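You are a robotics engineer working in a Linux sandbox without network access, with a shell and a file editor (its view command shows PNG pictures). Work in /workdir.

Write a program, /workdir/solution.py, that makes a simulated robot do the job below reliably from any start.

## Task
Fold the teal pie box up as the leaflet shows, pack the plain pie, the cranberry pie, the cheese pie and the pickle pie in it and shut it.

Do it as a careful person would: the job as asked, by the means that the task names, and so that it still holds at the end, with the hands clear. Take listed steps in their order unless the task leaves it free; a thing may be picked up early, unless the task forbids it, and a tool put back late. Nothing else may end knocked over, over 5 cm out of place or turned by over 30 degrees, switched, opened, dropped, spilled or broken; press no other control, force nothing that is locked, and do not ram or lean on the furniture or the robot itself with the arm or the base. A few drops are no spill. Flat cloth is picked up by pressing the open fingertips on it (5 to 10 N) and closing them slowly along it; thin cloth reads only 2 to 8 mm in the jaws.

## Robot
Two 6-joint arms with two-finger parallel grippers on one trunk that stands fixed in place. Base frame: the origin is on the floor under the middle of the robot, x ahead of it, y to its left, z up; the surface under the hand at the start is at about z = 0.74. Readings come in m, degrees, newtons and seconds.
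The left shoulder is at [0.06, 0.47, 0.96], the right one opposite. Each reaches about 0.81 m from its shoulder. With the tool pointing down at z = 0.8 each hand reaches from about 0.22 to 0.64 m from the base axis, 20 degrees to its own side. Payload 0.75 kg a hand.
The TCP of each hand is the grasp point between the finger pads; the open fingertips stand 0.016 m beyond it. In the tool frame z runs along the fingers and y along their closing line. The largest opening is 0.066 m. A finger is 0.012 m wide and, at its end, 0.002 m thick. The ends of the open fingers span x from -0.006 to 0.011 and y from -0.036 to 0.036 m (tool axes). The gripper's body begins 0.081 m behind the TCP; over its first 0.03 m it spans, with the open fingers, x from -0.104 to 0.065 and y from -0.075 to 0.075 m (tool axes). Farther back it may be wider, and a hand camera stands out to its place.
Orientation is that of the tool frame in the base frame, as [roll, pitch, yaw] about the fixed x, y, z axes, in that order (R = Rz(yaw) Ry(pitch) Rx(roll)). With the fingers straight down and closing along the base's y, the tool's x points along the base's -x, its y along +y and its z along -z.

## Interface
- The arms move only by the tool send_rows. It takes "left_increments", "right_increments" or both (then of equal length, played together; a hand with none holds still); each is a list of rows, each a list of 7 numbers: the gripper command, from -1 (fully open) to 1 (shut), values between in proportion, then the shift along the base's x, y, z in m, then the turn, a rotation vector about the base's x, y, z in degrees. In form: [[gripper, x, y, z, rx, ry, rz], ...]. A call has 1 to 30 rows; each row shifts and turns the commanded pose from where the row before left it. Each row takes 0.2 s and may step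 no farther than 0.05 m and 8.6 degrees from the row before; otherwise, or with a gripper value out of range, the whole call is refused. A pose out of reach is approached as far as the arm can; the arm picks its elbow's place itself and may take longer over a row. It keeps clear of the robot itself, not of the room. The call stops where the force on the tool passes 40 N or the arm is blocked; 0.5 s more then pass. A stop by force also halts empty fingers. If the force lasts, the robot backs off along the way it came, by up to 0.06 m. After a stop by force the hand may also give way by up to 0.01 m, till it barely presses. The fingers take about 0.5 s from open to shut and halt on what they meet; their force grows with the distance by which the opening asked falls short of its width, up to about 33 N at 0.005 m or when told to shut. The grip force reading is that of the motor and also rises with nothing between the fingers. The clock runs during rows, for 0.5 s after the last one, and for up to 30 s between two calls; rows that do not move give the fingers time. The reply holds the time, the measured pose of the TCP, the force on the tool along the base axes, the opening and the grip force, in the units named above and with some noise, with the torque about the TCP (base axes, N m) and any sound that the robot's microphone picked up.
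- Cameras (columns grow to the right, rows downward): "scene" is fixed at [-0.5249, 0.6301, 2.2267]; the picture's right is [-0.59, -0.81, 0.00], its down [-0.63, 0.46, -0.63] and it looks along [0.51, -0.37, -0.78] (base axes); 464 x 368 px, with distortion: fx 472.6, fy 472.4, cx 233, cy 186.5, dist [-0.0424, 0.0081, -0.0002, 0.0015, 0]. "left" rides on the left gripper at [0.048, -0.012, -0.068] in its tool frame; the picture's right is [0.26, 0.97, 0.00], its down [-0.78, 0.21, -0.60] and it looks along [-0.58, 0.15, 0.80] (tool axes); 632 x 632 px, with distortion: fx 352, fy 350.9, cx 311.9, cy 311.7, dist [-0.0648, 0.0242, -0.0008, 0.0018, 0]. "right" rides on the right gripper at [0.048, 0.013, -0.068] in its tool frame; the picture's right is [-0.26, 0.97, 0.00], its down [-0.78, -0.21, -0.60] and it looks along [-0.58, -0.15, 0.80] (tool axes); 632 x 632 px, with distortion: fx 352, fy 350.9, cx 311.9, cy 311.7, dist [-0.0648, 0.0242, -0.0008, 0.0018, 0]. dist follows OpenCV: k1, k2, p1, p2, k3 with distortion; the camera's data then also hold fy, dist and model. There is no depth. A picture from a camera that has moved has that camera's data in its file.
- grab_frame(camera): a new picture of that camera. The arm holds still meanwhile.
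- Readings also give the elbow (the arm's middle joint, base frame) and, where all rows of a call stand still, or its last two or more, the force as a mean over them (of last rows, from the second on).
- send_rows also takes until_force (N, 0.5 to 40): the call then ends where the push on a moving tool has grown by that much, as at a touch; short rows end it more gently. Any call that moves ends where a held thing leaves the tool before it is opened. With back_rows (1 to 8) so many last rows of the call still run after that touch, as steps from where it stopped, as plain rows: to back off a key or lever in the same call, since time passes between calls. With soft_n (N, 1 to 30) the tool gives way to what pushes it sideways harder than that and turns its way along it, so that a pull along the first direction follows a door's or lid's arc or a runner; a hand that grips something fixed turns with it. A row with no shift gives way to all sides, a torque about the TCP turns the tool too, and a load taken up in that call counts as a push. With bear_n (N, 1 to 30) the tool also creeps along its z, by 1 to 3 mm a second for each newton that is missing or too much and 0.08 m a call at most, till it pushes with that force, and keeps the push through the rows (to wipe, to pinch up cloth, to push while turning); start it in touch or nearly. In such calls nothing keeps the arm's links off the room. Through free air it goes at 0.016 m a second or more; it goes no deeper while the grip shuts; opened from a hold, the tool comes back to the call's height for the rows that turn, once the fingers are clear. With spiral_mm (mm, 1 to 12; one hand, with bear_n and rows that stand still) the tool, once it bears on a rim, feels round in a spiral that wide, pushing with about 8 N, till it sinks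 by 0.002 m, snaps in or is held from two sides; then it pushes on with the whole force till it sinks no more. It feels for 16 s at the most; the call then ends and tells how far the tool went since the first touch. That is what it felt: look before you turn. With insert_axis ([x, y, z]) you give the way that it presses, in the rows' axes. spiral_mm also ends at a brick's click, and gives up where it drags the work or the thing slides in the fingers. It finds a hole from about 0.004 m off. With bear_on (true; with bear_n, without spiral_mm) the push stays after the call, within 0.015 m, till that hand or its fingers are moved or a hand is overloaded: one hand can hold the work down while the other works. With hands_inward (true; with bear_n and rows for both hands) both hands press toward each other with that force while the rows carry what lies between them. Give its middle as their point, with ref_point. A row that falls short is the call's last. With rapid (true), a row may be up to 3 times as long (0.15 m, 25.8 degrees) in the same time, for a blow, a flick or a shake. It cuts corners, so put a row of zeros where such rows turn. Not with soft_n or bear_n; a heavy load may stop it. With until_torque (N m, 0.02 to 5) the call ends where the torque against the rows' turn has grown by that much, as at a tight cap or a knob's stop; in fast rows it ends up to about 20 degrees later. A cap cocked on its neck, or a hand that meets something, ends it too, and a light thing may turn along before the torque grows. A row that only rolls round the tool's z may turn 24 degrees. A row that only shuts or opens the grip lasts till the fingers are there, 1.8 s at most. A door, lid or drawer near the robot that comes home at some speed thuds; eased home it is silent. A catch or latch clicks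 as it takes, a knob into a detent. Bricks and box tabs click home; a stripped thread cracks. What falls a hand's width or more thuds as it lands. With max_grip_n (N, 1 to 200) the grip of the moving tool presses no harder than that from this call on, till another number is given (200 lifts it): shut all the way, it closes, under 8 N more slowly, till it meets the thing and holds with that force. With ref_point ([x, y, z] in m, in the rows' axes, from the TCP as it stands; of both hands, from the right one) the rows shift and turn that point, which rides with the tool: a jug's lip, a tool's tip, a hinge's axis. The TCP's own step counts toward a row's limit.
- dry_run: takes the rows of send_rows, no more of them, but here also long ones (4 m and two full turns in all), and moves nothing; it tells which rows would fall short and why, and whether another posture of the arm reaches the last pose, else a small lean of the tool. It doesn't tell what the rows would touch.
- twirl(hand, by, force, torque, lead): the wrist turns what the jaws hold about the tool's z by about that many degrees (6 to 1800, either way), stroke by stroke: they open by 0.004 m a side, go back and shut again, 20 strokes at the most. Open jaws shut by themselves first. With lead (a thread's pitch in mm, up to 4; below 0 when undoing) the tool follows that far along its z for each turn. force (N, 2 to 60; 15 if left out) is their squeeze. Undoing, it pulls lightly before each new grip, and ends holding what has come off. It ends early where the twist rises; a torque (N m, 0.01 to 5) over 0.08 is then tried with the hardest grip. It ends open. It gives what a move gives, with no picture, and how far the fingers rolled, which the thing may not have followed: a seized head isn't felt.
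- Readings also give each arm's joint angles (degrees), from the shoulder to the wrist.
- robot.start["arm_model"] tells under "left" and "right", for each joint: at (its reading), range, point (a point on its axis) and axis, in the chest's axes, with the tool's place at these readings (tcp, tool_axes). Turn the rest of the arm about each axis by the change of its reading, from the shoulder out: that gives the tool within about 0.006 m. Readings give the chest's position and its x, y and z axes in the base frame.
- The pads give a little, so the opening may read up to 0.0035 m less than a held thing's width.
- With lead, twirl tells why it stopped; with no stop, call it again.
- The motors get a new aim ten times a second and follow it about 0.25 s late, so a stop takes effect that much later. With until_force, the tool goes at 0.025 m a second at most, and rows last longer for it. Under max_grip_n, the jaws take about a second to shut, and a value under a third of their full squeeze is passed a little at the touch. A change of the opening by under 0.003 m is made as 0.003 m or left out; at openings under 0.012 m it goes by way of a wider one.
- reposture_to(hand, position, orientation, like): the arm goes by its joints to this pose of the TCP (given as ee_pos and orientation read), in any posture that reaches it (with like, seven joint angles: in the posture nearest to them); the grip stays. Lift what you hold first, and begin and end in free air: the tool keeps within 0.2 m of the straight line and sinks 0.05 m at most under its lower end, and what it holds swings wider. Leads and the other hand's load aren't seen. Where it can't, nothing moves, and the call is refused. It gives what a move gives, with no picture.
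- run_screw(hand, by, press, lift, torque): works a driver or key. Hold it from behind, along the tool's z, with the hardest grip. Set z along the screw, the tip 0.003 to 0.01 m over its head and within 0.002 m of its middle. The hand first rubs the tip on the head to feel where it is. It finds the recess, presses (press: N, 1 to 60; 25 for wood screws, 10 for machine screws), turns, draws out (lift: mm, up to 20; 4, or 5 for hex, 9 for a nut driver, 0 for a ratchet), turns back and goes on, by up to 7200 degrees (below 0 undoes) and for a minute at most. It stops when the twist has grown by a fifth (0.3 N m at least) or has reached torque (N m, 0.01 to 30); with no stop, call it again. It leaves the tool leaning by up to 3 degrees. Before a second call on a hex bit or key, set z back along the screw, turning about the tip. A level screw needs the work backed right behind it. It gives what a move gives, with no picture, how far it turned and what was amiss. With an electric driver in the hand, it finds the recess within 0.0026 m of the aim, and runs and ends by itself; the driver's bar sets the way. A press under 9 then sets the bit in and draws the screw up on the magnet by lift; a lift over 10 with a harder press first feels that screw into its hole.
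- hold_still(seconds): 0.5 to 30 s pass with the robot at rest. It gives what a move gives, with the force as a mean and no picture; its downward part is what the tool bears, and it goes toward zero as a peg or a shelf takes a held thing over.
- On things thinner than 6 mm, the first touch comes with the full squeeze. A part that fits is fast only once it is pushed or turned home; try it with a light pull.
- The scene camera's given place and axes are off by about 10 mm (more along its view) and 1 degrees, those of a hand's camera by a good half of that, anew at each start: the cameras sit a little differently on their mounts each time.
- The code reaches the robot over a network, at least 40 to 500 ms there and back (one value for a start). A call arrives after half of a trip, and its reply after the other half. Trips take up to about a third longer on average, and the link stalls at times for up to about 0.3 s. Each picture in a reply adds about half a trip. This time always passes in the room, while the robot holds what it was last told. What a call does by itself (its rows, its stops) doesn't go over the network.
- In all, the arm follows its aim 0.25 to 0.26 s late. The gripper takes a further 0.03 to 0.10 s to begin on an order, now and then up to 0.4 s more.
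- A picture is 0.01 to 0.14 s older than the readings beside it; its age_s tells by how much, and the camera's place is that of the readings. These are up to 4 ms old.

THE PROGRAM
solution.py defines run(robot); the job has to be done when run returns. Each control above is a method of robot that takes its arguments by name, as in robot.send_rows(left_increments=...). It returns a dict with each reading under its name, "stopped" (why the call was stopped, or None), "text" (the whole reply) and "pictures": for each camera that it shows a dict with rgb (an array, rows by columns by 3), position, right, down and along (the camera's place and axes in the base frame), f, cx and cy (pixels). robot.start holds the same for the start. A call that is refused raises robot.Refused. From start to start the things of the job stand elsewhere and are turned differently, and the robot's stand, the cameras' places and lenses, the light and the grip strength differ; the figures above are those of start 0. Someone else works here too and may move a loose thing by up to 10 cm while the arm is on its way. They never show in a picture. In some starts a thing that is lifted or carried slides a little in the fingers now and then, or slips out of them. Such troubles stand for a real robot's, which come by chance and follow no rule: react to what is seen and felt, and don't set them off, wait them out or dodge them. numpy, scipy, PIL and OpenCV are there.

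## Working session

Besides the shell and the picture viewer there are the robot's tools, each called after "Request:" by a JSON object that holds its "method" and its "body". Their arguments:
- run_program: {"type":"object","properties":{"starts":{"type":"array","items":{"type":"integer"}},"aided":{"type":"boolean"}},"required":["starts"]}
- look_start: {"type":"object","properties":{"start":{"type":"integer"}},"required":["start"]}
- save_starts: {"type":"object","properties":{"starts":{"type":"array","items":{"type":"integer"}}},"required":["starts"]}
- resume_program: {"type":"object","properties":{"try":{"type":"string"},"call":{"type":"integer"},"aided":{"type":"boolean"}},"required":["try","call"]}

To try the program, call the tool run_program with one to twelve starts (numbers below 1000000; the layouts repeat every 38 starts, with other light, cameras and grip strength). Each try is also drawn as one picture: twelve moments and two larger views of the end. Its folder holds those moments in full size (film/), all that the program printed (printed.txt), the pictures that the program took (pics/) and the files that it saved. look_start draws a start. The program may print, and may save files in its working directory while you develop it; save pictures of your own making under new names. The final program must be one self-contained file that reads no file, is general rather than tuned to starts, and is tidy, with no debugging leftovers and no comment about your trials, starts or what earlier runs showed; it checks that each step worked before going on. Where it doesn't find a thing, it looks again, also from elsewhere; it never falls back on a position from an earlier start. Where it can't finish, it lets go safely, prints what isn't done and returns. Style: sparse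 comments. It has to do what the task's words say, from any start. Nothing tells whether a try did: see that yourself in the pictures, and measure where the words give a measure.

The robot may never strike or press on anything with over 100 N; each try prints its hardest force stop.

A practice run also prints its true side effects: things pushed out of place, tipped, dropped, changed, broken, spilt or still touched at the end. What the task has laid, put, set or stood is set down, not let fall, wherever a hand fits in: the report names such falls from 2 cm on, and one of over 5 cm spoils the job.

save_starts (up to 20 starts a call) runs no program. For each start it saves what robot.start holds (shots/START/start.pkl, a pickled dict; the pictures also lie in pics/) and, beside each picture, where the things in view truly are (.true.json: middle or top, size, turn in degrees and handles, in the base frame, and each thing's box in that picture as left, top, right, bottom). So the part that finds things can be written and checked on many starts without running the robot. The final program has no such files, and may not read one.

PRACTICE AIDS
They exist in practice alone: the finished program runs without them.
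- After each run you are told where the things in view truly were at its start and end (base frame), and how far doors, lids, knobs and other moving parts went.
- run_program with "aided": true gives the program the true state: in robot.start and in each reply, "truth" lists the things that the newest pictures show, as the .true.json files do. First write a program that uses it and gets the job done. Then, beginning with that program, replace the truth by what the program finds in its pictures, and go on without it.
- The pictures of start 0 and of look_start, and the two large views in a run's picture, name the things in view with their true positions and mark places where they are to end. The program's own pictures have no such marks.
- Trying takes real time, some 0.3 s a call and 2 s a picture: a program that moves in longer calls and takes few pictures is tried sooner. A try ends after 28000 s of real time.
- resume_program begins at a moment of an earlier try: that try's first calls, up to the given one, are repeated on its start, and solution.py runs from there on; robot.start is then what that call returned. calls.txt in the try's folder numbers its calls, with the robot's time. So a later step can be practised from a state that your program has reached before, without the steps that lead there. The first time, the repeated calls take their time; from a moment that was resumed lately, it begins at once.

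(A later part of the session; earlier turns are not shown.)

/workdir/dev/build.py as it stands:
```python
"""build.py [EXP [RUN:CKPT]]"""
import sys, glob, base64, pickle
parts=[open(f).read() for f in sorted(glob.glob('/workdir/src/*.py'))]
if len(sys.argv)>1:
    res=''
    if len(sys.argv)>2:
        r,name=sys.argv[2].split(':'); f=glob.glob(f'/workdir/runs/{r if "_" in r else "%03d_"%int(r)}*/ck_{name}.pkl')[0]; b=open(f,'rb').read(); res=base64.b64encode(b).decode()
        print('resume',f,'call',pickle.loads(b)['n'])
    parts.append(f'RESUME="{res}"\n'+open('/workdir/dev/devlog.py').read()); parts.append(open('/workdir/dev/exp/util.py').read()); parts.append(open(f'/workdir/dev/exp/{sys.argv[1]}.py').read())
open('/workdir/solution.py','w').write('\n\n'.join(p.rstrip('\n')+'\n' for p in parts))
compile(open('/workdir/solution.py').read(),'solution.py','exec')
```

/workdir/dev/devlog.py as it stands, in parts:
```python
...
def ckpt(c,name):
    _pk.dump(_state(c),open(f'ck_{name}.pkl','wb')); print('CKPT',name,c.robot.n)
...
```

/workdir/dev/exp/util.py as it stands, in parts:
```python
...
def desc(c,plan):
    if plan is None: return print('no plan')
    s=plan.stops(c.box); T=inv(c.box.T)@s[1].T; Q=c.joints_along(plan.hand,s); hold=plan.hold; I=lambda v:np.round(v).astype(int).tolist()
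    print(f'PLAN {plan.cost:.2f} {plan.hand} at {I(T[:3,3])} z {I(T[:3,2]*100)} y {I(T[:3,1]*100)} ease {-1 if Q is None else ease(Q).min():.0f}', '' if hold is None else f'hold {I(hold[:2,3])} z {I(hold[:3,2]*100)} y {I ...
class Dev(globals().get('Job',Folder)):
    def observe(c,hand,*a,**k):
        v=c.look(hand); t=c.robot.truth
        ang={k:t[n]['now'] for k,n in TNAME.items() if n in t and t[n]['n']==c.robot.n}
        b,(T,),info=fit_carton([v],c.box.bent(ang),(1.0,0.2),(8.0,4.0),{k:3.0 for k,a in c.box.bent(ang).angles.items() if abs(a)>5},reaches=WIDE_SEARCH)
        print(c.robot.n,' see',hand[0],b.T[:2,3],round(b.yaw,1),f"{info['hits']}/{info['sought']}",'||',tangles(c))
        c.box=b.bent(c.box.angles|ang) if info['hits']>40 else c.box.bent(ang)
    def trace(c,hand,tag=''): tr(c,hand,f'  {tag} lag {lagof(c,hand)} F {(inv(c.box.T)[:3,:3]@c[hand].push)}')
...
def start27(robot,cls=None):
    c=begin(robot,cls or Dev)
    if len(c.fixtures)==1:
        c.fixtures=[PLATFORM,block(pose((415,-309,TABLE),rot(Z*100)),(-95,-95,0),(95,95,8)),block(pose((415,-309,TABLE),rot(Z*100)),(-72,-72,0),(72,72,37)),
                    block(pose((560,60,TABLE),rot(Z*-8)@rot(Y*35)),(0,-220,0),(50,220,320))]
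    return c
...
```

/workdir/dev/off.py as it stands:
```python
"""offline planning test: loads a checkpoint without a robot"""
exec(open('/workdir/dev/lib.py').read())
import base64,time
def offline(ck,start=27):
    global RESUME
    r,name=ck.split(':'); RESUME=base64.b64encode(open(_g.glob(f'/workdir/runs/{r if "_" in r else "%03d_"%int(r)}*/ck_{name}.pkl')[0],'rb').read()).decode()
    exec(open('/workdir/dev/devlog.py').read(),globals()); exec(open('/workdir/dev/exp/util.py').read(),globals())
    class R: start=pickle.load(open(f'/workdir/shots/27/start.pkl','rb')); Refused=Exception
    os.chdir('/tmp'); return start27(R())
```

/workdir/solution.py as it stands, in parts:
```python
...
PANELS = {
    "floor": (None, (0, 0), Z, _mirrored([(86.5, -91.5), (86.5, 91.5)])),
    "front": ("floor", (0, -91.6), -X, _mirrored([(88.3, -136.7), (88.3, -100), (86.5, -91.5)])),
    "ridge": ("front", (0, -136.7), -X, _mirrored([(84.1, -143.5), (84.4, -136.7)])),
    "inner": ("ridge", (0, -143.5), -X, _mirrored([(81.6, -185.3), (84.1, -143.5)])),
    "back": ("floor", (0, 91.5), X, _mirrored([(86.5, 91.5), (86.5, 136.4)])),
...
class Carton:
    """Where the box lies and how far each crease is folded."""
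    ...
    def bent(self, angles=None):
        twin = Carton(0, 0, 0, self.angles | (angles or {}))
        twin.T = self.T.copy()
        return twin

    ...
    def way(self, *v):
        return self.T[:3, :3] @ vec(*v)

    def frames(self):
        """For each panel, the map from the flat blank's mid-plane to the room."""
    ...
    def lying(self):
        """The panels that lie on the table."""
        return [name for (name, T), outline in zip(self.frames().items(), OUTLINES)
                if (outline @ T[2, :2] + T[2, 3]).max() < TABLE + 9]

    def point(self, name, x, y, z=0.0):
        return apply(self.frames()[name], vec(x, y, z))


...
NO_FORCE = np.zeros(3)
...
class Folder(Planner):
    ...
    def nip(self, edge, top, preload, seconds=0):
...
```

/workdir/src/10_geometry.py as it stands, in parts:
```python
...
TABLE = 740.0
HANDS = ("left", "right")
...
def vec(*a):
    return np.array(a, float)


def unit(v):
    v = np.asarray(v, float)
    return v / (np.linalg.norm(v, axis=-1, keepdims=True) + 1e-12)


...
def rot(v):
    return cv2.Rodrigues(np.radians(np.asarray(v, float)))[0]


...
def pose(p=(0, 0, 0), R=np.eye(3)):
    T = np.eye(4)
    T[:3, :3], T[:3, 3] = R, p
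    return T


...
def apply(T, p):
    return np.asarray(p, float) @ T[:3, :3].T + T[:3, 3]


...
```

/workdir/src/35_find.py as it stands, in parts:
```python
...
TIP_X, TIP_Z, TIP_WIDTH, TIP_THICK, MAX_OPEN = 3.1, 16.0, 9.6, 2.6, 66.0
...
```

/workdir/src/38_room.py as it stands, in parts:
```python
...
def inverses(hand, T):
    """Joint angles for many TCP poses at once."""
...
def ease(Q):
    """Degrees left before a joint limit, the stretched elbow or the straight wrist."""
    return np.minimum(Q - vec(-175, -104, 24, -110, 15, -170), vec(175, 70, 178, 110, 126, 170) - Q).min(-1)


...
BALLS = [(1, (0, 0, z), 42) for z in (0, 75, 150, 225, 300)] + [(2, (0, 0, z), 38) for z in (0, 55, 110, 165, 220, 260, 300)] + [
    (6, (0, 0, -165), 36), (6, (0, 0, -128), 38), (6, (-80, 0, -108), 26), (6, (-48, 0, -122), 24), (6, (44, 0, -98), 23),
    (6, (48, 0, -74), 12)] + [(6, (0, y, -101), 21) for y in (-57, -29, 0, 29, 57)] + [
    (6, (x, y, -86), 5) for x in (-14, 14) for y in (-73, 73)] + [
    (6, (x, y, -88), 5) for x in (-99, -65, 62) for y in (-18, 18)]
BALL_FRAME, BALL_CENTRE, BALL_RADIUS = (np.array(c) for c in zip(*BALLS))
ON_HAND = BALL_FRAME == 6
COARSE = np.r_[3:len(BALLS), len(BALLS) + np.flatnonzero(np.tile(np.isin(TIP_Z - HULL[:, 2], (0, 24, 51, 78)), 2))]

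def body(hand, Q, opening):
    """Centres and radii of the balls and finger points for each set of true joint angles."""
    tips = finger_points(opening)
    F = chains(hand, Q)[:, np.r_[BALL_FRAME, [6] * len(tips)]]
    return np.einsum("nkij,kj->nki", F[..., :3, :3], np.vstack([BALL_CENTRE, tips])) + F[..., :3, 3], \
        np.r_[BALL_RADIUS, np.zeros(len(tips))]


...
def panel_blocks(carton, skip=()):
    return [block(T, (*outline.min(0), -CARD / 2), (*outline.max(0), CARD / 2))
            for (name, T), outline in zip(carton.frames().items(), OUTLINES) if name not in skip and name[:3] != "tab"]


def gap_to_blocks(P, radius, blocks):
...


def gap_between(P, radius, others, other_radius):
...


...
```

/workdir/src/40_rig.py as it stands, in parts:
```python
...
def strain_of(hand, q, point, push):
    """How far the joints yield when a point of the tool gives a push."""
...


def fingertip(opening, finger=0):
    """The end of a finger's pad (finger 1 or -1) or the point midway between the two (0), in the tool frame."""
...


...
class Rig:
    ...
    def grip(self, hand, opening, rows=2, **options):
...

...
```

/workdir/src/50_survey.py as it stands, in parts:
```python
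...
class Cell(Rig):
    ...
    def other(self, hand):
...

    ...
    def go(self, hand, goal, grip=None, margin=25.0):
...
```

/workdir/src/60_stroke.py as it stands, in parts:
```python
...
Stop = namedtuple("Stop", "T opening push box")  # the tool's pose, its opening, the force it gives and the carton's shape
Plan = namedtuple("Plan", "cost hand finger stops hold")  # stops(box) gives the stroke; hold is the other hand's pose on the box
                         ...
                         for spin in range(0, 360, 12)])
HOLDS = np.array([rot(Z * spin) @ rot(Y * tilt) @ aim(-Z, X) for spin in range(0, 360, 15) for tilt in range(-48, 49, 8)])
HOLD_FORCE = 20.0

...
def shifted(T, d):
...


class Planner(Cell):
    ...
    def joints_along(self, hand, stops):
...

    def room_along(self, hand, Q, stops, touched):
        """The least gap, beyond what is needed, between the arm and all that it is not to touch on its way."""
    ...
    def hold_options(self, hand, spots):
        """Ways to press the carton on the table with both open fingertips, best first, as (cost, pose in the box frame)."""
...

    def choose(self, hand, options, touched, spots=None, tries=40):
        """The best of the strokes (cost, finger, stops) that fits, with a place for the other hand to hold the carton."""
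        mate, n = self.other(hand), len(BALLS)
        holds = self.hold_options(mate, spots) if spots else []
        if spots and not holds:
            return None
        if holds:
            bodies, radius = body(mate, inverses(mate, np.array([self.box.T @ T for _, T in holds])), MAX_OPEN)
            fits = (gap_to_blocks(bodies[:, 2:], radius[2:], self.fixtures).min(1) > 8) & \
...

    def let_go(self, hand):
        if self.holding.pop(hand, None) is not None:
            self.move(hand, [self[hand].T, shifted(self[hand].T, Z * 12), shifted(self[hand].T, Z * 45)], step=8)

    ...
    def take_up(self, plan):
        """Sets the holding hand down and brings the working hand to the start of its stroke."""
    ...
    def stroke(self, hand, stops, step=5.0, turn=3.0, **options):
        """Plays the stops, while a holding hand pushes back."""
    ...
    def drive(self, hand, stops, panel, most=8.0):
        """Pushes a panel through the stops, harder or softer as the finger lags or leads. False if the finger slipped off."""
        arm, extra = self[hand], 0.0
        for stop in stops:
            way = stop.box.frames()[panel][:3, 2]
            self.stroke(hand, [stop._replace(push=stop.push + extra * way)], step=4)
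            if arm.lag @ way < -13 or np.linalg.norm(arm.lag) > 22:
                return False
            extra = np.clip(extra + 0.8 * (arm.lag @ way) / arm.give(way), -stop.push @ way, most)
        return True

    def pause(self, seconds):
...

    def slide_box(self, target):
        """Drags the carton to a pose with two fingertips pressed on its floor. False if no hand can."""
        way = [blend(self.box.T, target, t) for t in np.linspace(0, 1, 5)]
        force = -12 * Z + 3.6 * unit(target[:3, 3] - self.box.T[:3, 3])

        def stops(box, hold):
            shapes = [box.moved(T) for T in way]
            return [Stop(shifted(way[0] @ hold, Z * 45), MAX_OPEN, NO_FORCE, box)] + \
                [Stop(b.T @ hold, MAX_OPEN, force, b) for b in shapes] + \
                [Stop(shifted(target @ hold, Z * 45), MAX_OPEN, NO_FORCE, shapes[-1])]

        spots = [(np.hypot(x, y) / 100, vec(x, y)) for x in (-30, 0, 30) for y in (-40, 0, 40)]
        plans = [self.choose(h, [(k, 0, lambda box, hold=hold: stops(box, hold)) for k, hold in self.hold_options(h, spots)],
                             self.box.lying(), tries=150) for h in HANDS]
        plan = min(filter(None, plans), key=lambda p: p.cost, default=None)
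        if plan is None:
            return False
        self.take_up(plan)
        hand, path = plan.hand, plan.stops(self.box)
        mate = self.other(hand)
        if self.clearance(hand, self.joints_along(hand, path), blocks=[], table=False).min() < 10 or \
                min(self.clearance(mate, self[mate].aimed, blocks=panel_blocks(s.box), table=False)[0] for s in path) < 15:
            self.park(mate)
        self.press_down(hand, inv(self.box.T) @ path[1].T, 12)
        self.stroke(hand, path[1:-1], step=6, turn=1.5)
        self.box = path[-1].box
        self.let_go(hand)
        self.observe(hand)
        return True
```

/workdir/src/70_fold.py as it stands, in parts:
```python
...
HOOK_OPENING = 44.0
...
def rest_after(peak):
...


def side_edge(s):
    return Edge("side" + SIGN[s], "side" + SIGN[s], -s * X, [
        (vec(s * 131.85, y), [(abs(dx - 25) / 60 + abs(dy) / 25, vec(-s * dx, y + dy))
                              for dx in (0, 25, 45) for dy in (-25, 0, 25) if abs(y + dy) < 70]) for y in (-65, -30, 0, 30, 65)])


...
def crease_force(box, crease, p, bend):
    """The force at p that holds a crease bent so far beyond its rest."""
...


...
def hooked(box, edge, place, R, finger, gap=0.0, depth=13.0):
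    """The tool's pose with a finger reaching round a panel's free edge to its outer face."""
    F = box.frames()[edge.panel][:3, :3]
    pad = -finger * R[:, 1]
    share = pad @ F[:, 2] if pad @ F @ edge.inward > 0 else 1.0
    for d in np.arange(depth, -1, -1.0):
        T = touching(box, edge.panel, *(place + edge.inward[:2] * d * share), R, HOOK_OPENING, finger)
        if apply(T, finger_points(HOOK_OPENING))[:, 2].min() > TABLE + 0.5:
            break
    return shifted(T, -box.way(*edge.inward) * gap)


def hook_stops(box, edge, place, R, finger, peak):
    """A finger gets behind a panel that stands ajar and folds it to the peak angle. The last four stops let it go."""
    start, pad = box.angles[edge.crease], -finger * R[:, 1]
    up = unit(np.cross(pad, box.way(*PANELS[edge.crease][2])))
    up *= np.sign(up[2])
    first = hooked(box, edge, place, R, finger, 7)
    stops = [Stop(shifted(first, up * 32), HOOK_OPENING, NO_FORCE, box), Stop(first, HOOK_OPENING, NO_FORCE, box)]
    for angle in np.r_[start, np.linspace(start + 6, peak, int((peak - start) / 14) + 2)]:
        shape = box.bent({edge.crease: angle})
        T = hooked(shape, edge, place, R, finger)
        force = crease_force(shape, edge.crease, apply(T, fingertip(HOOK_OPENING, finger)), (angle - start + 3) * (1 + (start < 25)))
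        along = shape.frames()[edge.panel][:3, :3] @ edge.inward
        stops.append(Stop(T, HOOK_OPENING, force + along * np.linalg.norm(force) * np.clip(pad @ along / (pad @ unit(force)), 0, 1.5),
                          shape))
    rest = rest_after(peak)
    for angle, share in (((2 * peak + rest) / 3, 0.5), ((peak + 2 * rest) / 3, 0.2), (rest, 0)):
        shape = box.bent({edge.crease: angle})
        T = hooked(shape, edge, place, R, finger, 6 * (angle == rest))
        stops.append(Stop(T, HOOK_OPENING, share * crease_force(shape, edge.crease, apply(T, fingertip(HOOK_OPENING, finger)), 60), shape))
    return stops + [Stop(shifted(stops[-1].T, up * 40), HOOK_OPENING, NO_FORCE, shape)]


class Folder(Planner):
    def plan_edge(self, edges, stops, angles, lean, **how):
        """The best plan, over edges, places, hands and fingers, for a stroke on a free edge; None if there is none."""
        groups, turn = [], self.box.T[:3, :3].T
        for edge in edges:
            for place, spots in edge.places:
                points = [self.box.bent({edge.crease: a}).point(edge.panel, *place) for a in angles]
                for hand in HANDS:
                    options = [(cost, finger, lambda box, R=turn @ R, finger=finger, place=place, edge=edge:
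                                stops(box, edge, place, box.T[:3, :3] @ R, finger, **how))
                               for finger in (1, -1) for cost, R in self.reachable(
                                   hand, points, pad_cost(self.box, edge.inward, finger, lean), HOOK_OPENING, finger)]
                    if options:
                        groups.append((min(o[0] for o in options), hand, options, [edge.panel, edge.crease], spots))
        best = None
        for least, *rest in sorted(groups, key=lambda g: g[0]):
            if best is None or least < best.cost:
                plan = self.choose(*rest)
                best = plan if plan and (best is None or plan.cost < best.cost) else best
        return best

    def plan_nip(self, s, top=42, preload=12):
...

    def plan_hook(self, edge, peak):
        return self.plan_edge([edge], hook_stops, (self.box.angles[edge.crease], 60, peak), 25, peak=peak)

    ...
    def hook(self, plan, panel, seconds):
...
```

View /workdir/view/leaf.png

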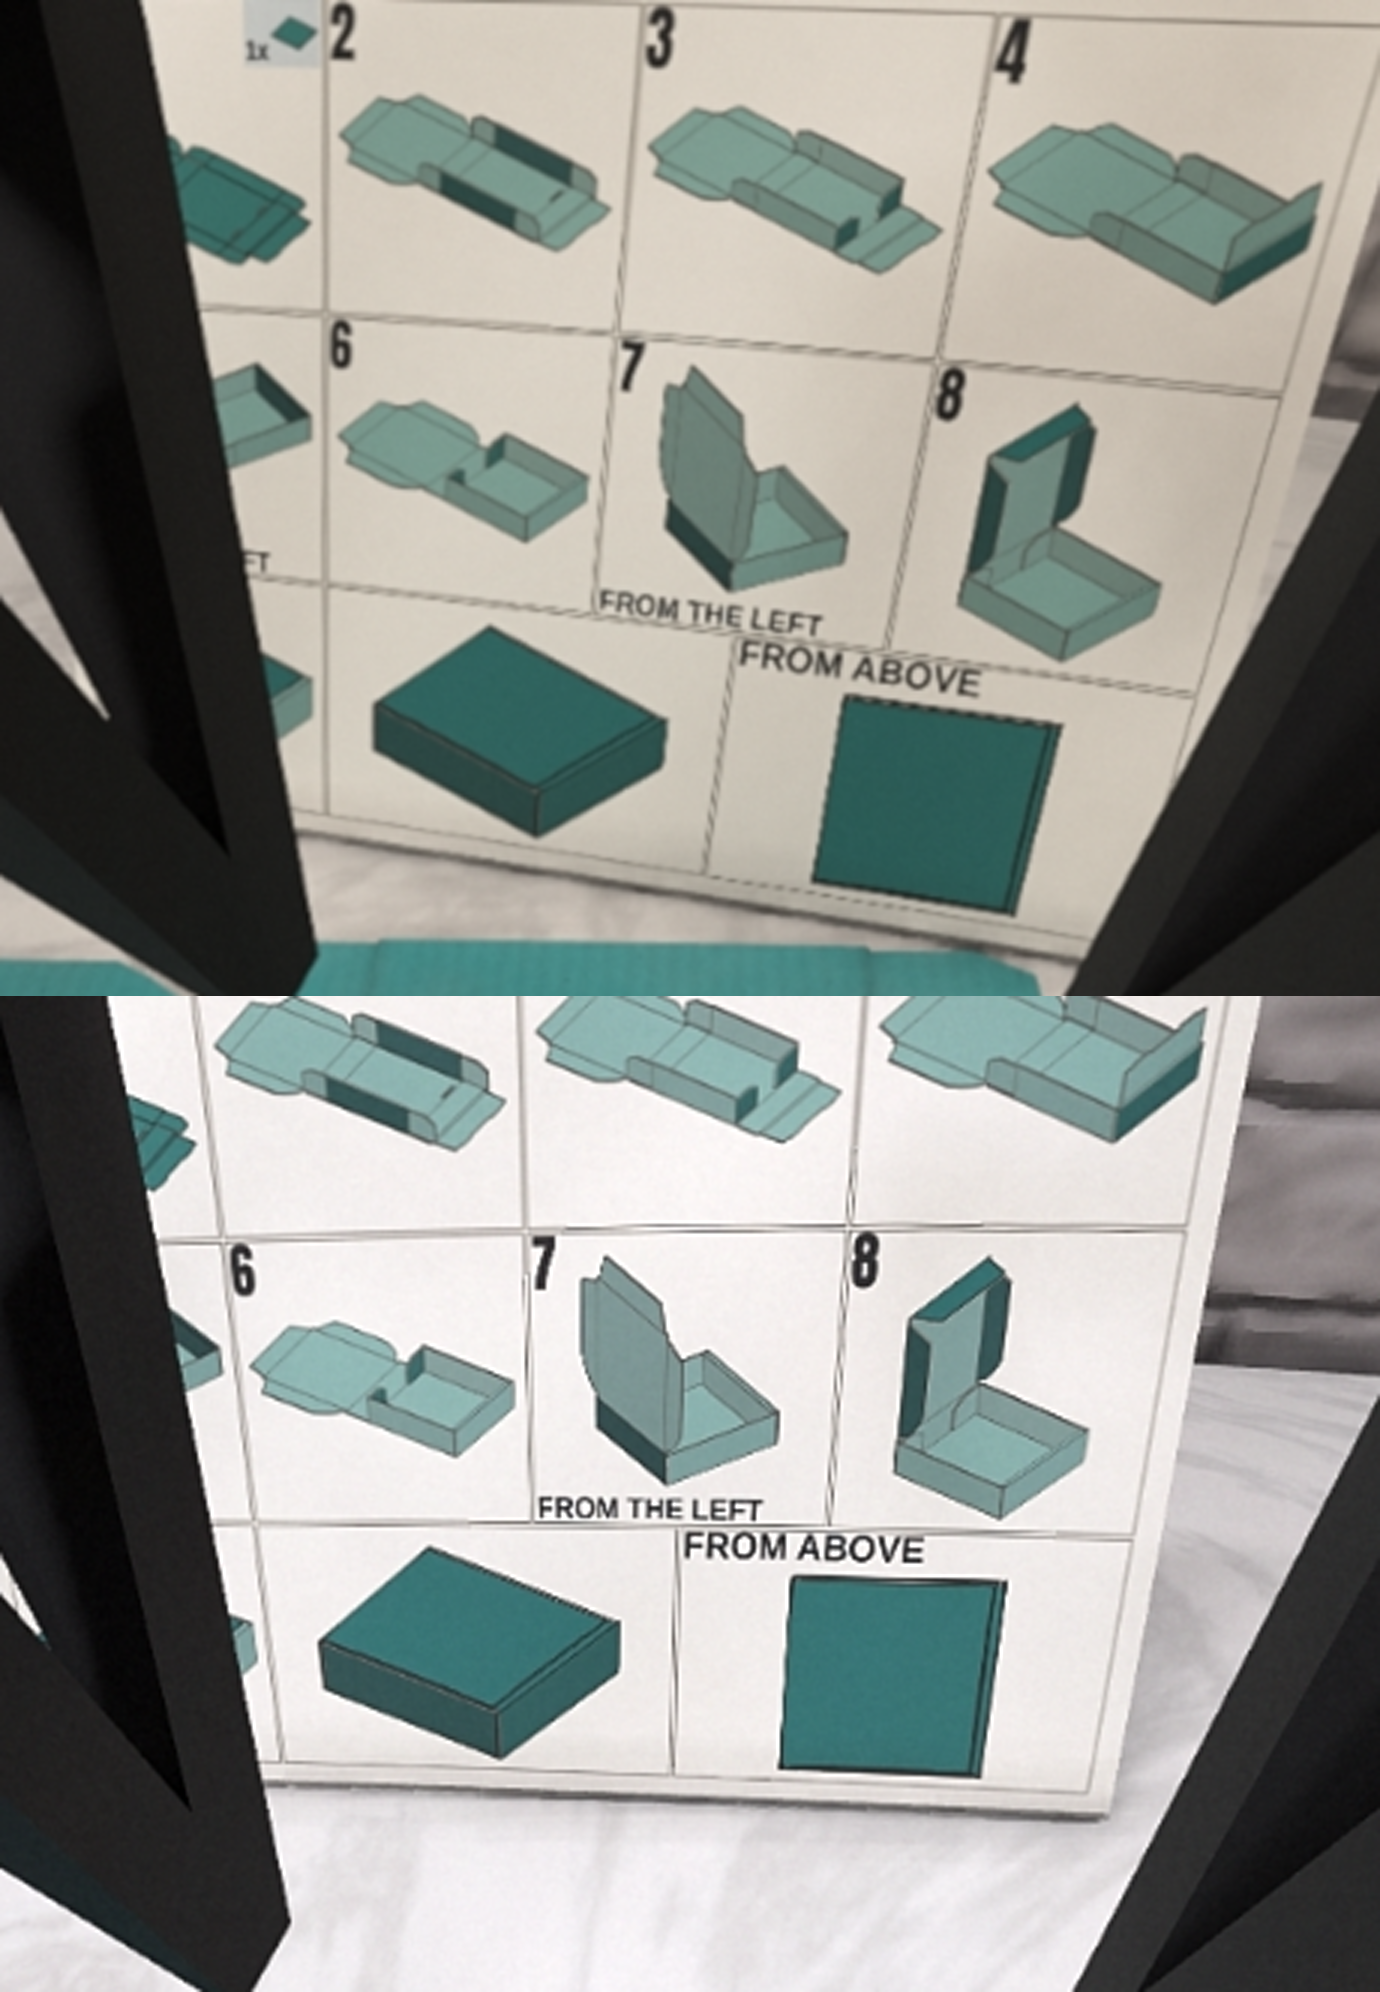

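```bash
cd /workdir && python3 - <<'E'
import re
p='src/60_stroke.py'; s=open(p).read()
a=s.index("    def choose(self"); b=s.index("    def let_go(")
s=s[:a]+'''    def holder_for(self, hand, Q, stops, finger, holds):
        """The first of the holds (cost, pose, body) that keeps clear of the working arm and of the raised panels."""
        swept = [(body(hand, q, s.opening), 0) for q, s in zip(Q, stops)]
        swept += [(body(hand, q + strain_of(hand, q, fingertip(s.opening, finger), s.push), s.opening), 17)
                  for q, s in list(zip(Q, stops))[::2] if s.push.any()]
        P, r = np.array([p[0] for (p, _), _ in swept]), np.array([r - less for (_, r), less in swept])
        radius, few = swept[0][0][1], np.linspace(0, len(Q) - 1, 4).astype(int)
        raised = [b for s in stops[::3] + stops[-1:] for b in panel_blocks(s.box, s.box.lying())]
        bodies = holds[2]
        index = np.flatnonzero(gap_between(bodies[:, BULKY], radius[BULKY], P[few][:, BULKY].reshape(-1, 3),
                                           r[few][:, BULKY].ravel()).min(1) > ARMS_APART)
        for chunk in np.array_split(index, len(index) // 25 + 1):
            chunk = chunk[gap_between(bodies[chunk][:, COARSE], radius[COARSE], P[:, COARSE].reshape(-1, 3),
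                                      r[:, COARSE].ravel()).min(1, initial=np.inf) > ARMS_APART]
            chunk = chunk[gap_to_blocks(bodies[chunk], radius, raised).min(1, initial=np.inf) > 8]
            if len(chunk):
                return holds[0][chunk[0]], holds[1][chunk[0]]
        return None

    def choose(self, hand, options, touched, spots=None, tries=14, beat=np.inf):
        """The best of the strokes (cost, finger, stops) that fits, with a place for the other hand to hold the carton."""
        mate, n, holds, best, tried = self.other(hand), len(BALLS), None, None, []
        for cost, finger, make in sorted(options, key=lambda o: o[0])[:8 * tries]:
            if cost >= beat or len(tried) >= tries:
                break
            stops = make(self.box)
            T = stops[len(stops) // 2].T
            if any(np.abs((T - other)[:3] / [0.2, 0.2, 0.2, 20]).max() < 1 for other in tried):
                continue
            Q = self.joints_along(hand, stops)
            room = -1 if Q is None else self.room_along(hand, Q, stops, touched)
            if room < 0:
                continue
            tried.append(T)
            cost, hold = cost + 2 / (room + 2), None
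            if spots:
                if holds is None:
                    found = self.hold_options(mate, spots)
                    if not found:
                        return None
                    bodies, radius = body(mate, inverses(mate, np.array([self.box.T @ T for _, T in found])), MAX_OPEN)
                    fits = np.flatnonzero((gap_to_blocks(bodies[:, 2:], radius[2:], self.fixtures).min(1) > 8) &
                                          ((bodies[:, :n, 2] - radius[:n]).min(1) > TABLE + 8))
                    holds = [found[i][0] for i in fits], [found[i][1] for i in fits], bodies[fits]
                extra, hold = self.holder_for(hand, Q, stops, finger, holds) or (np.inf, None)
                cost += extra
            if cost < beat:
                best, beat = Plan(cost, hand, finger, make, hold), cost
        return best

'''+s[b:]
s=s.replace("for tilt in range(-48, 49, 8)])\nHOLD_FORCE = 20.0","for tilt in range(-48, 49, 12)])\nHOLD_FORCE, ARMS_APART = 20.0, 20.0")
s=s.replace("self.box.lying(), tries=150)","self.box.lying())")
open(p,'w').write(s)
p='src/38_room.py'; s=open(p).read()
s=s.replace("ON_HAND = BALL_FRAME == 6\n","ON_HAND, BULKY = BALL_FRAME == 6, np.flatnonzero(BALL_RADIUS > 20)[9:]\n")
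open(p,'w').write(s)
p='src/70_fold.py'; s=open(p).read()
s=s.replace('''        (vec(s * 131.85, y), [(abs(dx - 25) / 60 + abs(dy) / 25, vec(-s * dx, y + dy))
                              for dx in (0, 25, 45) for dy in (-25, 0, 25) if abs(y + dy) < 70]) for y in (-65, -30, 0, 30, 65)])''',
'''        (vec(s * 131.85, y), [(abs(dx - 25) / 60 + (abs(v - y) / 60) ** 2, vec(-s * dx, v))
                              for dx in (10, 40) for v in range(-75, 76, 25) if abs(v - y) <= 80]) for y in (-60, 0, 60)])''')
s=s.replace('''            if best is None or least < best.cost:
                plan = self.choose(*rest)
                best = plan if plan and (best is None or plan.cost < best.cost) else best
''','''            best = self.choose(*rest, beat=best.cost if best else np.inf) or best
''')
s=s.replace('''class Folder(Planner):''','''def pinch_stops(box, edge, place, lean, flip, least, peak, depth=24.0):
    """Both fingers take a panel by its faces and turn it about its crease, which they keep on the table."""
    along = rot(Z * lean) @ edge.inward
    grasp = pose(vec(*place, 0) + edge.inward * depth, np.stack([np.cross(flip * Z, along), flip * Z, along], 1)) @ pose(-fingertip(0))

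    def stop(angle, opening, push=NO_FORCE, back=0.0):
        shape, tilted = box.bent({edge.crease: angle}), box.bent({edge.crease: max(angle, least)})
        T = tilted.frames()[edge.panel] @ grasp
        slip = apply(shape.frames()[edge.panel] @ grasp - T, fingertip(0))
        return Stop(shifted(T, slip - back * (tilted.frames()[edge.panel][:3, :3] @ edge.inward)), opening, push, shape)

    start, rest = box.angles[edge.crease], rest_after(peak) + 4
    up = np.linspace(max(start, least), peak, 7)
    return [stop(start, 30, back=depth + 18), stop(start, 30), stop(start, 0)] + [stop(a, 0, -Z * 4) for a in up] + \\
        [stop(a, 0, -Z * 3) for a in np.linspace(peak, rest, 4)[1:]] + [stop(rest, 26), stop(rest, 26, back=depth + 18)]


class Folder(Planner):
    def plan_pinch(self, edge, peak):
        options = [((lean / 60) ** 2 + abs(place[1]) / 150 + max(least - self.box.angles[edge.crease], 0) / 30, 0,
                    lambda box, how=(place, lean, flip, least): pinch_stops(box, edge, *how, peak))
                   for place, _ in edge.places for lean in range(-45, 46, 15) for flip in (1, -1) for least in (0, 60, 72)]
        best = None
        for hand in HANDS:
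            best = self.choose(hand, options, [edge.panel], tries=30, beat=best.cost if best else np.inf) or best
        return best

    def pinch(self, plan, seconds):
        self.take_up(plan)
        self.observe(plan.hand)
        stops = plan.stops(self.box)
        self.stroke(plan.hand, stops[:2])
        self.grip(plan.hand, 0, 3)
        self.trace(plan.hand)
        self.stroke(plan.hand, stops[3:7])
        self.trace(plan.hand)
        self.stroke(plan.hand, stops[7:-5])
        self.trace(plan.hand)
        self.pause(seconds)
        self.stroke(plan.hand, stops[-5:-2], step=7, turn=5)
        self.grip(plan.hand, 26, 3)
        self.stroke(plan.hand, stops[-1:])
        self.box = stops[-1].box
        self.observe(plan.hand)
''')
s=s.replace("(self.box.angles[edge.crease], 60, peak), 25, peak=peak)","(self.box.angles[edge.crease], peak), 25, peak=peak)")
open(p,'w').write(s)
E
cat > /tmp/t1.py <<'E'
exec(open('/workdir/dev/off.py').read())
c=offline('32:p2'); c.holding={}
B=c.box
for x,y,yaw in ((365,60,0),(385,60,0),(405,60,0),(420,40,5)):
    c.box=Carton(x,y,yaw,B.angles); print('---',x,y,yaw)
    t=time.time(); desc(c,c.plan_nip(-1)); t1=time.time()
    c.box=c.box.bent({'side-':16}); desc(c,c.plan_hook(side_edge(-1),90)); t2=time.time()
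    c.box=c.box.bent({'side-':45}); desc(c,c.plan_pinch(side_edge(-1),135)); t3=time.time()
    c.box=Carton(x,y,yaw,{'side+':45}); desc(c,c.plan_pinch(side_edge(1),135))
    print(round(t1-t,1),round(t2-t1,1),round(t3-t2,1))
E
python3 /tmp/t1.py
```

```text
--- 365 60 0
no plan
no plan
no plan
no plan
0.1 0.3 1.9
--- 385 60 0
PLAN 2.12 left at [-117, -119, 20] z [3, -36, -93] y [-94, 31, -15] ease 19 hold [25, -117] z [0, 74, -67] y [-100, 0]
PLAN 3.77 right at [-120, -2, 18] z [3, 36, -93] y [94, 31, 15] ease 19 hold [12, 33] z [-15, -57, -81] y [-97, 26]
no plan
no plan
0.9 2.5 1.8
--- 405 60 0
PLAN 1.08 left at [-120, -122, 23] z [20, -13, -97] y [97, -10, 22] ease 17 hold [25, -117] z [0, 74, -67] y [-100, 0]
PLAN 1.85 right at [-118, -59, 23] z [24, 0, -97] y [-97, 10, -24] ease 24 hold [12, -42] z [-15, -57, -81] y [-97, 26]
PLAN 1.16 left at [-107, 1, 32] z [30, -26, -92] y [95, 0, 31] ease 5 
no plan
1.5 5.1 1.2
--- 420 40 5
PLAN 1.11 left at [-120, -119, 24] z [24, -26, -93] y [97, 2, 25] ease 15 hold [24, -117] z [6, 74, -67] y [-100, 9]
PLAN 1.15 right at [-119, -56, 25] z [36, -3, -93] y [-93, -2, -36] ease 27 hold [11, -42] z [-5, -59, -81] y [-100, 9]
PLAN 1.16 left at [-107, 1, 32] z [30, -26, -92] y [95, 0, 31] ease 5 
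no plan
1.6 3.5 1.3
```

```bash
cd /workdir && cat > /tmp/t2.py <<'E'
exec(open('/workdir/dev/off.py').read())
c=offline('32:p2'); c.holding={}
c.box=Carton(365,60,0,{'side+':45}); e=side_edge(1)
for hand in HANDS:
  for y in (-60,60):
    for lean in (-45,-30,0,30,45):
      for flip in (1,-1):
        st=pinch_stops(c.box,e,vec(131.85,y),lean,flip,72,135)
        Q=inverses(hand,np.array([s.T for s in st]))
        if ease(Q).min()>-12: print(hand,y,lean,flip,'ease',ease(Q).min().round(),Q[0].round(),Q[9].round(),'room',round(c.room_along(hand,Q,st,['side+'])))
E
python3 /tmp/t2.py
```

```text
left 60 0 1 ease -0.0 [ -36.   66.   29.  -10.  100. -126.] [-57.  40. 105.  80.  37. 144.] room 9
left 60 0 -1 ease -0.0 [-36.  69.  24. -11. 102.  53.] [-58.  40. 103.  79.  37. -34.] room 9
```

```bash
cd /workdir && cat > /tmp/t2.py <<'E'
exec(open('/workdir/dev/off.py').read())
c=offline('32:p2'); c.holding={}
c.box=Carton(365,60,0,{'side+':45}); e=side_edge(1)
for hand,y in (('left',60),('right',-60)):
    for lean in (-45,-30,-15,0,15,30,45):
        st=pinch_stops(c.box,e,vec(131.85,y),lean,-1,60,135)
        Q=inverses(hand,np.array([s.T for s in st]))
        print(hand,y,lean,'ease',ease(Q).min().round(),Q[0].round(),Q[1].round(),Q[9].round(),'room',round(c.room_along(hand,Q,st,['side+'])))
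E
python3 /tmp/t2.py
```

```text
left 60 -45 ease -15.0 [-45.  82.  11.  21. 136.  66.] [-46.  85.  11.  19. 133.  63.] [-62.  72.  44.  51.  97.  -1.] room -4
left 60 -30 ease -13.0 [-42.  79.  11.   7. 130.  59.] [-43.  82.  11.   5. 127.  57.] [-62.  57.  70.  53.  75. -10.] room 1
left 60 -15 ease -13.0 [-38.  78.  11.  -6. 124.  55.] [-39.  81.  11.  -7. 121.  54.] [-61.  47.  89.  61.  55. -19.] room 2
left 60 0 ease -13.0 [-33.  77.  11. -18. 116.  52.] [-34.  80.  11. -18. 113.  52.] [-58.  40. 103.  79.  37. -34.] room 4
left 60 15 ease -13.0 [-29.  77.  11. -29. 108.  52.] [-30.  69.  36. -28.  94.  59.] [-52.  37. 114. 118.  26. -68.] room 8
left 60 30 ease -60.0 [-25.  61.  47. -40.  86.  65.] [-26.  60.  57. -41.  79.  70.] [ -45.   37.  120.  170.   29. -112.] room -1
left 60 45 ease -47.0 [-22.  56.  63. -54.  76.  78.] [-22.  57.  70. -56.  71.  84.] [ -37.   40.  121. -157.   43. -133.] room -1
right -60 -45 ease -61.0 [ 32.  71.  33.  54.  77. 121.] [ 33.  70.  45.  56.  71. 113.] [ 49.  47. 102. 171.  29. -49.] room -6
right -60 -30 ease -27.0 [ 35.  79.  11.  41.  94. 134.] [ 36.  83.  11.  41.  90. 133.] [  56.   46.   98. -137.   19.  -94.] room -2
right -60 -15 ease -13.0 [ 38.  78.  11.  31. 104. 136.] [ 39.  81.  11.  31. 101. 135.] [  61.   48.   88.  -81.   28. -146.] room 0
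right -60 0 ease -13.0 [ 41.  77.  11.  21. 114. 136.] [ 42.  80.  11.  21. 110. 136.] [  64.   54.   73.  -59.   48. -166.] room -1
right -60 15 ease -13.0 [ 44.  78.  11.  11. 123. 134.] [ 46.  81.  11.  11. 120. 134.] [  66.   66.   49.  -50.   71. -178.] room 3
right -60 30 ease -15.0 [ 48.  79.  11.  -1. 131. 129.] [ 49.  82.  11.  -0. 128. 131.] [ 67.  85.  11. -50.  99. 169.] room 0
right -60 45 ease -17.0 [ 51.  81.  11. -15. 138. 122.] [ 52.  84.  11. -13. 136. 124.] [ 67.  87.  11. -53. 112. 169.] room 6
```

```bash
cd /workdir && cat > dev/exp/e2.py <<'E'
def run(robot):
    c=start27(robot); c.__dict__.setdefault('holding',{})
    print('holding',list(c.holding)); c.observe('right')
    print(c.slide_box(Carton(408,60,0).T)); ckpt(c,'slid')
    c.nip(c.plan_nip(-1)); ckpt(c,'nip')
    if c.box.angles['side-']<8: return
    p=c.plan_hook(side_edge(-1),135); desc(c,p)
    c.hook(c.plan_hook(side_edge(-1),90),'side-',0); ckpt(c,'hook')
    if c.box.angles['side-']<30: return
    for h in HANDS: c.let_go(h)
    c.pinch(c.plan_pinch(side_edge(-1),135),20); ckpt(c,'pinch')
E
python3 dev/build.py e2 32:p2
```

```text
resume /workdir/runs/032_start27/ck_p2.pkl call 155
```

Request:
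{"method": "resume_program", "body": {"try": "032_start27", "call": 155, "aided": true}}

```text
start 27: the program ran to its end; ended at 481 s after 29 calls; force stops 0; side effects: pie box front is still touched; picture: runs/033_start27/film.png
truly, at the start (base frame, m): teal pie box middle [0.365, 0.06, 0.741], turned -12.0 degrees; plain pie middle [0.466, -0.345, 0.76], turned 100.0 degrees; teal pie box inside top [0.366, 0.062, 0.743], turned -12.0 degrees; cranberry pie middle [0.45, -0.258, 0.76], turned 140.0 degrees; cheese pie middle [0.379, -0.36, 0.76], turned -180.0 degrees; pickle pie middle [0.363, -0.274, 0.76], turned -140.0 degrees; teal pie box left front ear middle [0.235, -0.032, 0.741], turned to -0.0 degrees (shut 90.0, open 0.0); teal pie box left side middle [0.258, 0.082, 0.741], turned to 0.0 degrees (shut 90.0, open 0.0); teal pie box front wall middle [0.342, -0.052, 0.741], turned to -0.0 degrees (shut 90.0, open 0.0); teal pie box wall top middle [0.337, -0.077, 0.741], turned to 0.0 degrees (shut 90.0, open 0.0); teal pie box inner wall middle [0.332, -0.102, 0.741], turned to 0.0 degrees (shut 90.0, open 0.0); pie tray middle [0.415, -0.309, 0.744], turned 100.0 degrees; teal pie box right front ear middle [0.449, -0.076, 0.741], turned to -0.0 degrees (shut 90.0, open 0.0); teal pie box left back ear middle [0.281, 0.194, 0.741], turned to 0.0 degrees (shut 90.0, open 0.0); teal pie box right side middle [0.472, 0.039, 0.741], turned to 0.0 degrees (shut 90.0, open 0.0); teal pie box back wall middle [0.388, 0.172, 0.741], turned to -0.0 degrees (shut 90.0, open 0.0)
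truly, at the end (base frame, m): teal pie box middle [0.4, 0.051, 0.742], turned -3.0 degrees; teal pie box inside top [0.401, 0.053, 0.743], turned -3.0 degrees; cheese pie middle [0.379, -0.36, 0.76], turned -180.0 degrees; pickle pie middle [0.363, -0.274, 0.76], turned -140.0 degrees; teal pie box front wall middle [0.395, -0.063, 0.741], turned to 0.0 degrees (shut 90.0, open 0.0); teal pie box wall top middle [0.394, -0.089, 0.741], turned to 0.1 degrees (shut 90.0, open 0.0); teal pie box left front ear middle [0.287, -0.059, 0.752], turned to 16.9 degrees (shut 90.0, open 0.0); teal pie box inner wall middle [0.393, -0.114, 0.742], turned to -0.0 degrees (shut 90.0, open 0.0); teal pie box right front ear middle [0.488, -0.07, 0.763], turned to -0.3 degrees (shut 90.0, open 0.0); teal pie box right side middle [0.493, 0.047, 0.763], turned to 74.7 degrees (shut 90.0, open 0.0); teal pie box left side middle [0.292, 0.056, 0.744], turned to 6.2 degrees (shut 90.0, open 0.0); teal pie box back wall middle [0.406, 0.165, 0.742], turned to -0.1 degrees (shut 90.0, open 0.0); teal pie box right back ear middle [0.498, 0.16, 0.763], turned to -0.2 degrees (shut 90.0, open 0.0); teal pie box left back ear middle [0.297, 0.17, 0.744], turned to 0.0 degrees (shut 90.0, open 0.0); pie tray middle [0.415, -0.309, 0.744], turned 100.0 degrees; pie box leaflet middle [0.679, 0.113, 0.873], turned -100.0 degrees
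truly, parts that move: teal pie box left front ear turns from 90 (shut) to 0 (open) degrees: -0 at the start, -0 to 38.2 on the way, 16.9 at the end; teal pie box left side turns from 90 (shut) to 0 (open) degrees: 0 at the start, 0 to 20.9 on the way, 6.2 at the end; teal pie box front wall turns from 90 (shut) to 0 (open) degrees: -0 at the start, -0 to 0.3 on the way, 0 at the end; teal pie box wall top turns from 90 (shut) to 0 (open) degrees: 0 at the start, 0 to 0.1 on the way, 0.1 at the end; teal pie box inner wall turns from 90 (shut) to 0 (open) degrees: 0 at the start, 0 to 0 on the way, -0 at the end; teal pie box right front ear turns from 90 (shut) to 0 (open) degrees: -0 at the start, -0.3 to -0 on the way, -0.3 at the end; teal pie box left back ear turns from 90 (shut) to 0 (open) degrees: 0 at the start, 0 to 0 on the way, 0 at the end; teal pie box right side turns from 90 (shut) to 0 (open) degrees: 0 at the start, 0 to 134.3 on the way, 74.7 at the end
holding ['left']
156  see r [357.7  62.5] -8.9 213/238 || [359.  61. 741.] -9 side-=1 side+=75
PLAN 0.25 left at [4, 1, 20] z [21, 3, -98] y [-15, 99, 0] ease 21 
165  see l [398.8  60.6] -3.5 41/44 || [398.  50. 742.] -4 side-=1 side+=75
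True
CKPT slid 165
PLAN 1.56 left at [-118, -121, 21] z [11, -21, -97] y [99, -4, 13] ease 21 hold [25, -117] z [-4, 74, -67] y [-100, -6]
169  see l [397.8  52.6] -3.5 51/65 || [398.  50. 742.] -4 side-=1 side+=75
174    lag [-6.1  2.1  0.3] F [12.   0.  -0.8] || [400.  51. 742.] -3 side-=7 side+=75 fear-=12
176    lag [-5.8  1.9 -0.1] F [11.8  0.  -2.5] || [400.  51. 742.] -3 side-=14 side+=75 fear-=25
178    lag [-3.1 -0.2  2.2] F [11.3  0.  -4.2] || [400.  51. 742.] -3 side-=14 side+=75 fear-=33
180    lag [-1.  -1.   2.9] F [10.5  0.  -5.8] || [400.  51. 742.] -3 side-=17 side+=75 fear-=37
182    lag [ 1.6 -1.2  4.6] F [ 9.6  0.  -7.3] || [400.  51. 742.] -3 side-=21 side+=75 fear-=38
184  see l [400.   52.7] -2.1 50/56 || [400.  51. 742.] -3 side-=6 side+=75 fear-=17
CKPT nip 184
```

```bash
cd /workdir && python3 - <<'E'
p='src/70_fold.py'; s=open(p).read()
a=s.index("def hook_stops("); b=s.index("    rest = rest_after(peak)\n    for angle, share")
s=s[:a]+'''def hook_stops(box, edge, place, R, finger, peak):
    """A finger gets behind a panel that stands ajar and folds it to the peak angle. The last four stops let it go."""
    start, pad = box.angles[edge.crease], -finger * R[:, 1]
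    up = unit(np.cross(pad, box.way(*PANELS[edge.crease][2])))
    up *= np.sign(up[2])
    first, gap = hooked(box, edge, place, R, finger, 7), box.point(edge.panel, *place)[2] - TABLE - 2.5
    down = -3 * Z * (gap < 13)
    stops = [Stop(shifted(first, up * 32), HOOK_OPENING, NO_FORCE, box), Stop(first, HOOK_OPENING, down, box)]
    for angle in np.r_[start, start + 5, np.linspace(start + 12, peak, int((peak - start) / 14) + 1)]:
        shape = box.bent({edge.crease: angle})
        T = hooked(shape, edge, place, R, finger, depth=np.interp(angle - start, [15, 50], [min(gap, 13), 13]))
        force = crease_force(shape, edge.crease, apply(T, fingertip(HOOK_OPENING, finger)), (angle - start + 3) * (1 + 1.5 * (start < 25)))
        along = shape.frames()[edge.panel][:3, :3] @ edge.inward
        slope = np.clip(1.3 * (pad @ along) / (pad @ unit(force)), 0, 2.3)
        stops.append(Stop(T, HOOK_OPENING, force + along * (np.linalg.norm(force) + 1) * slope + down * (angle == start), shape))
'''+s[b:]
s=s.replace("for d in np.arange(depth, -1, -1.0):","for d in np.arange(depth, -1, -0.7):").replace("TABLE + 0.5:\n            break","TABLE - 0.3:\n            break")
open(p,'w').write(s)
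p='src/60_stroke.py'; s=open(p).read()
s=s.replace('''step=4)
            if arm.lag @ way''','''step=4)
            self.trace(hand, f"extra {extra:.1f}")
            if arm.lag @ way''')
open(p,'w').write(s)
E
cat > dev/exp/e2.py <<'E'
def run(robot):
    c=start27(robot); c.box.angles['side-']=6
    p=c.plan_hook(side_edge(-1),135); desc(c,p)
    c.hook(c.plan_hook(side_edge(-1),90),'side-',0); ckpt(c,'hook')
    if c.box.angles['side-']<30: return
    for h in HANDS: c.let_go(h)
    c.pinch(c.plan_pinch(side_edge(-1),135),20); ckpt(c,'pinch')
E
python3 dev/build.py e2 33:nip
```

```text
resume /workdir/runs/033_start27/ck_nip.pkl call 184
```

Request:
{"method": "resume_program", "body": {"try": "033_start27", "call": 184, "aided": true}}

```text
start 27: the program ran to its end; ended at 592 s after 43 calls; force stops 0; side effects: none; picture: runs/034_start27/film.png
truly, at the start (base frame, m): teal pie box middle [0.365, 0.06, 0.741], turned -12.0 degrees; plain pie middle [0.466, -0.345, 0.76], turned 100.0 degrees; teal pie box inside top [0.366, 0.062, 0.743], turned -12.0 degrees; cranberry pie middle [0.45, -0.258, 0.76], turned 140.0 degrees; cheese pie middle [0.379, -0.36, 0.76], turned -180.0 degrees; pickle pie middle [0.363, -0.274, 0.76], turned -140.0 degrees; teal pie box left front ear middle [0.235, -0.032, 0.741], turned to -0.0 degrees (shut 90.0, open 0.0); teal pie box left side middle [0.258, 0.082, 0.741], turned to 0.0 degrees (shut 90.0, open 0.0); teal pie box front wall middle [0.342, -0.052, 0.741], turned to -0.0 degrees (shut 90.0, open 0.0); teal pie box wall top middle [0.337, -0.077, 0.741], turned to 0.0 degrees (shut 90.0, open 0.0); teal pie box inner wall middle [0.332, -0.102, 0.741], turned to 0.0 degrees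 (shut 90.0, open 0.0); pie tray middle [0.415, -0.309, 0.744], turned 100.0 degrees; teal pie box right front ear middle [0.449, -0.076, 0.741], turned to -0.0 degrees (shut 90.0, open 0.0); teal pie box left back ear middle [0.281, 0.194, 0.741], turned to 0.0 degrees (shut 90.0, open 0.0); teal pie box right side middle [0.472, 0.039, 0.741], turned to 0.0 degrees (shut 90.0, open 0.0); teal pie box back wall middle [0.388, 0.172, 0.741], turned to -0.0 degrees (shut 90.0, open 0.0)
truly, at the end (base frame, m): teal pie box middle [0.402, 0.054, 0.742], turned -2.0 degrees; plain pie middle [0.466, -0.345, 0.76], turned 100.0 degrees; teal pie box inside top [0.402, 0.056, 0.743], turned -2.0 degrees; cranberry pie middle [0.45, -0.258, 0.76], turned 140.0 degrees; cheese pie middle [0.379, -0.36, 0.76], turned -180.0 degrees; pickle pie middle [0.363, -0.274, 0.76], turned -140.0 degrees; teal pie box left side middle [0.31, 0.057, 0.764], turned to 76.3 degrees (shut 90.0, open 0.0); teal pie box left front ear middle [0.311, -0.06, 0.764], turned to 7.3 degrees (shut 90.0, open 0.0); teal pie box left back ear middle [0.313, 0.17, 0.763], turned to -1.2 degrees (shut 90.0, open 0.0); teal pie box front wall middle [0.399, -0.06, 0.742], turned to 0.4 degrees (shut 90.0, open 0.0); teal pie box back wall middle [0.405, 0.168, 0.742], turned to -0.2 degrees (shut 90.0, open 0.0); teal pie box wall top middle [0.398, -0.086, 0.742], turned to 0.4 degrees (shut 90.0, open 0.0); teal pie box right side middle [0.495, 0.052, 0.763], turned to 74.5 degrees (shut 90.0, open 0.0); teal pie box inner wall middle [0.398, -0.112, 0.743], turned to 0.9 degrees (shut 90.0, open 0.0); teal pie box right front ear middle [0.492, -0.065, 0.763], turned to -0.3 degrees (shut 90.0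, open 0.0); teal pie box right back ear middle [0.498, 0.165, 0.763], turned to -0.2 degrees (shut 90.0, open 0.0)
truly, parts that move: teal pie box left front ear turns from 90 (shut) to 0 (open) degrees: -0 at the start, -0.2 to 38.2 on the way, 7.3 at the end; teal pie box left side turns from 90 (shut) to 0 (open) degrees: 0 at the start, 0 to 134.6 on the way, 76.3 at the end; teal pie box front wall turns from 90 (shut) to 0 (open) degrees: -0 at the start, -2.3 to 0.4 on the way, 0.4 at the end; teal pie box wall top turns from 90 (shut) to 0 (open) degrees: 0 at the start, 0 to 0.4 on the way, 0.4 at the end; teal pie box inner wall turns from 90 (shut) to 0 (open) degrees: 0 at the start, 0 to 1.4 on the way, 0.9 at the end; teal pie box right front ear turns from 90 (shut) to 0 (open) degrees: -0 at the start, -0.3 to -0 on the way, -0.3 at the end; teal pie box left back ear turns from 90 (shut) to 0 (open) degrees: 0 at the start, -1.3 to 0 on the way, -1.2 at the end; teal pie box right side turns from 90 (shut) to 0 (open) degrees: 0 at the start, 0 to 74.8 on the way, 74.5 at the end
PLAN 2.45 right at [-120, -5, 18] z [15, 33, -93] y [97, 14, 20] ease 17 hold [12, 33] z [-13, -57, -81] y [-97, 22]
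PLAN 2.38 right at [-121, 1, 21] z [15, 33, -93] y [-97, -14, -20] ease 18 hold [11, 30] z [-9, -40, -91] y [-97, 22]
193  see r [400.9  54.4] -2.1 147/169 || [401.  51. 741.] -3 side-=6 side+=75 fear-=17
196   extra 0.0 lag [-0.3 -0.3 -1.9] F [ 3.9  0.  -2.7] || [401.  51. 741.] -3 side-=6 side+=75 fear-=17
198   extra 2.3 lag [-0.3 -0.5 -1.4] F [7.  0.  2.8] || [401.  51. 741.] -3 side-=7 side+=75 fear-=17
200   extra 1.6 lag [-0.1 -0.6  0.2] F [11.   0.   1.8] || [401.  51. 741.] -3 side-=12 side+=75 fear-=17
202   extra 1.7 lag [ 4.1 -0.4  4.1] F [9.2 0.  0.5] || [401.  51. 741.] -3 side-=18 side+=75 fear-=17
204   extra 3.3 lag [ 9.5 -0.4  4.5] F [8.2 0.  2.2] || [401.  51. 741.] -3 side-=26 side+=75 fear-=17
206   extra 5.4 lag [16.2 -0.8  6. ] F [9.5 0.  3.5] || [401.  51. 741.] -3 side-=30 side+=75 fear-=17
208   extra 8.0 lag [-18.3   1.4  -4.5] F [12.4  0.   3.4] || [402.  51. 742.] -2 side-=103 side+=75 fear-=17 front=-2 inner=1 back=0
210  see r [401.9  52.4] -1.8 69/82 || [402.  51. 741.] -2 side-=54 side+=75 fear-=16 inner=1
CKPT hook 210
PLAN 0.85 left at [-104, 1, 34] z [30, -26, -92] y [95, 0, 31] ease 5 
215  see l [402.1  51.9] -2.0 87/115 || [402.  50. 742.] -2 side-=54 side+=75 fear-=16 inner=1
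218    lag [-3.4  3.4 -2.5] F [0. 0. 0.] || [400.  51. 741.] -1 side-=70 side+=74 fear-=16 inner=1
220    lag [ 1.4  1.1 -0.7] F [ 0.  0. -4.] || [402.  51. 742.] -3 side-=102 side+=74 fear-=16 front=-2 inner=1
222    lag [ 0.3  1.9 -0.7] F [ 0.  0. -4.] || [403.  51. 742.] -2 side-=134 side+=74 bear-=-1 inner=1
227  see l [403.1  54.5] -1.4 147/167 || [402.  54. 742.] -2 side-=76 side+=74 fear-=7 bear-=-1 inner=1
CKPT pinch 227
```

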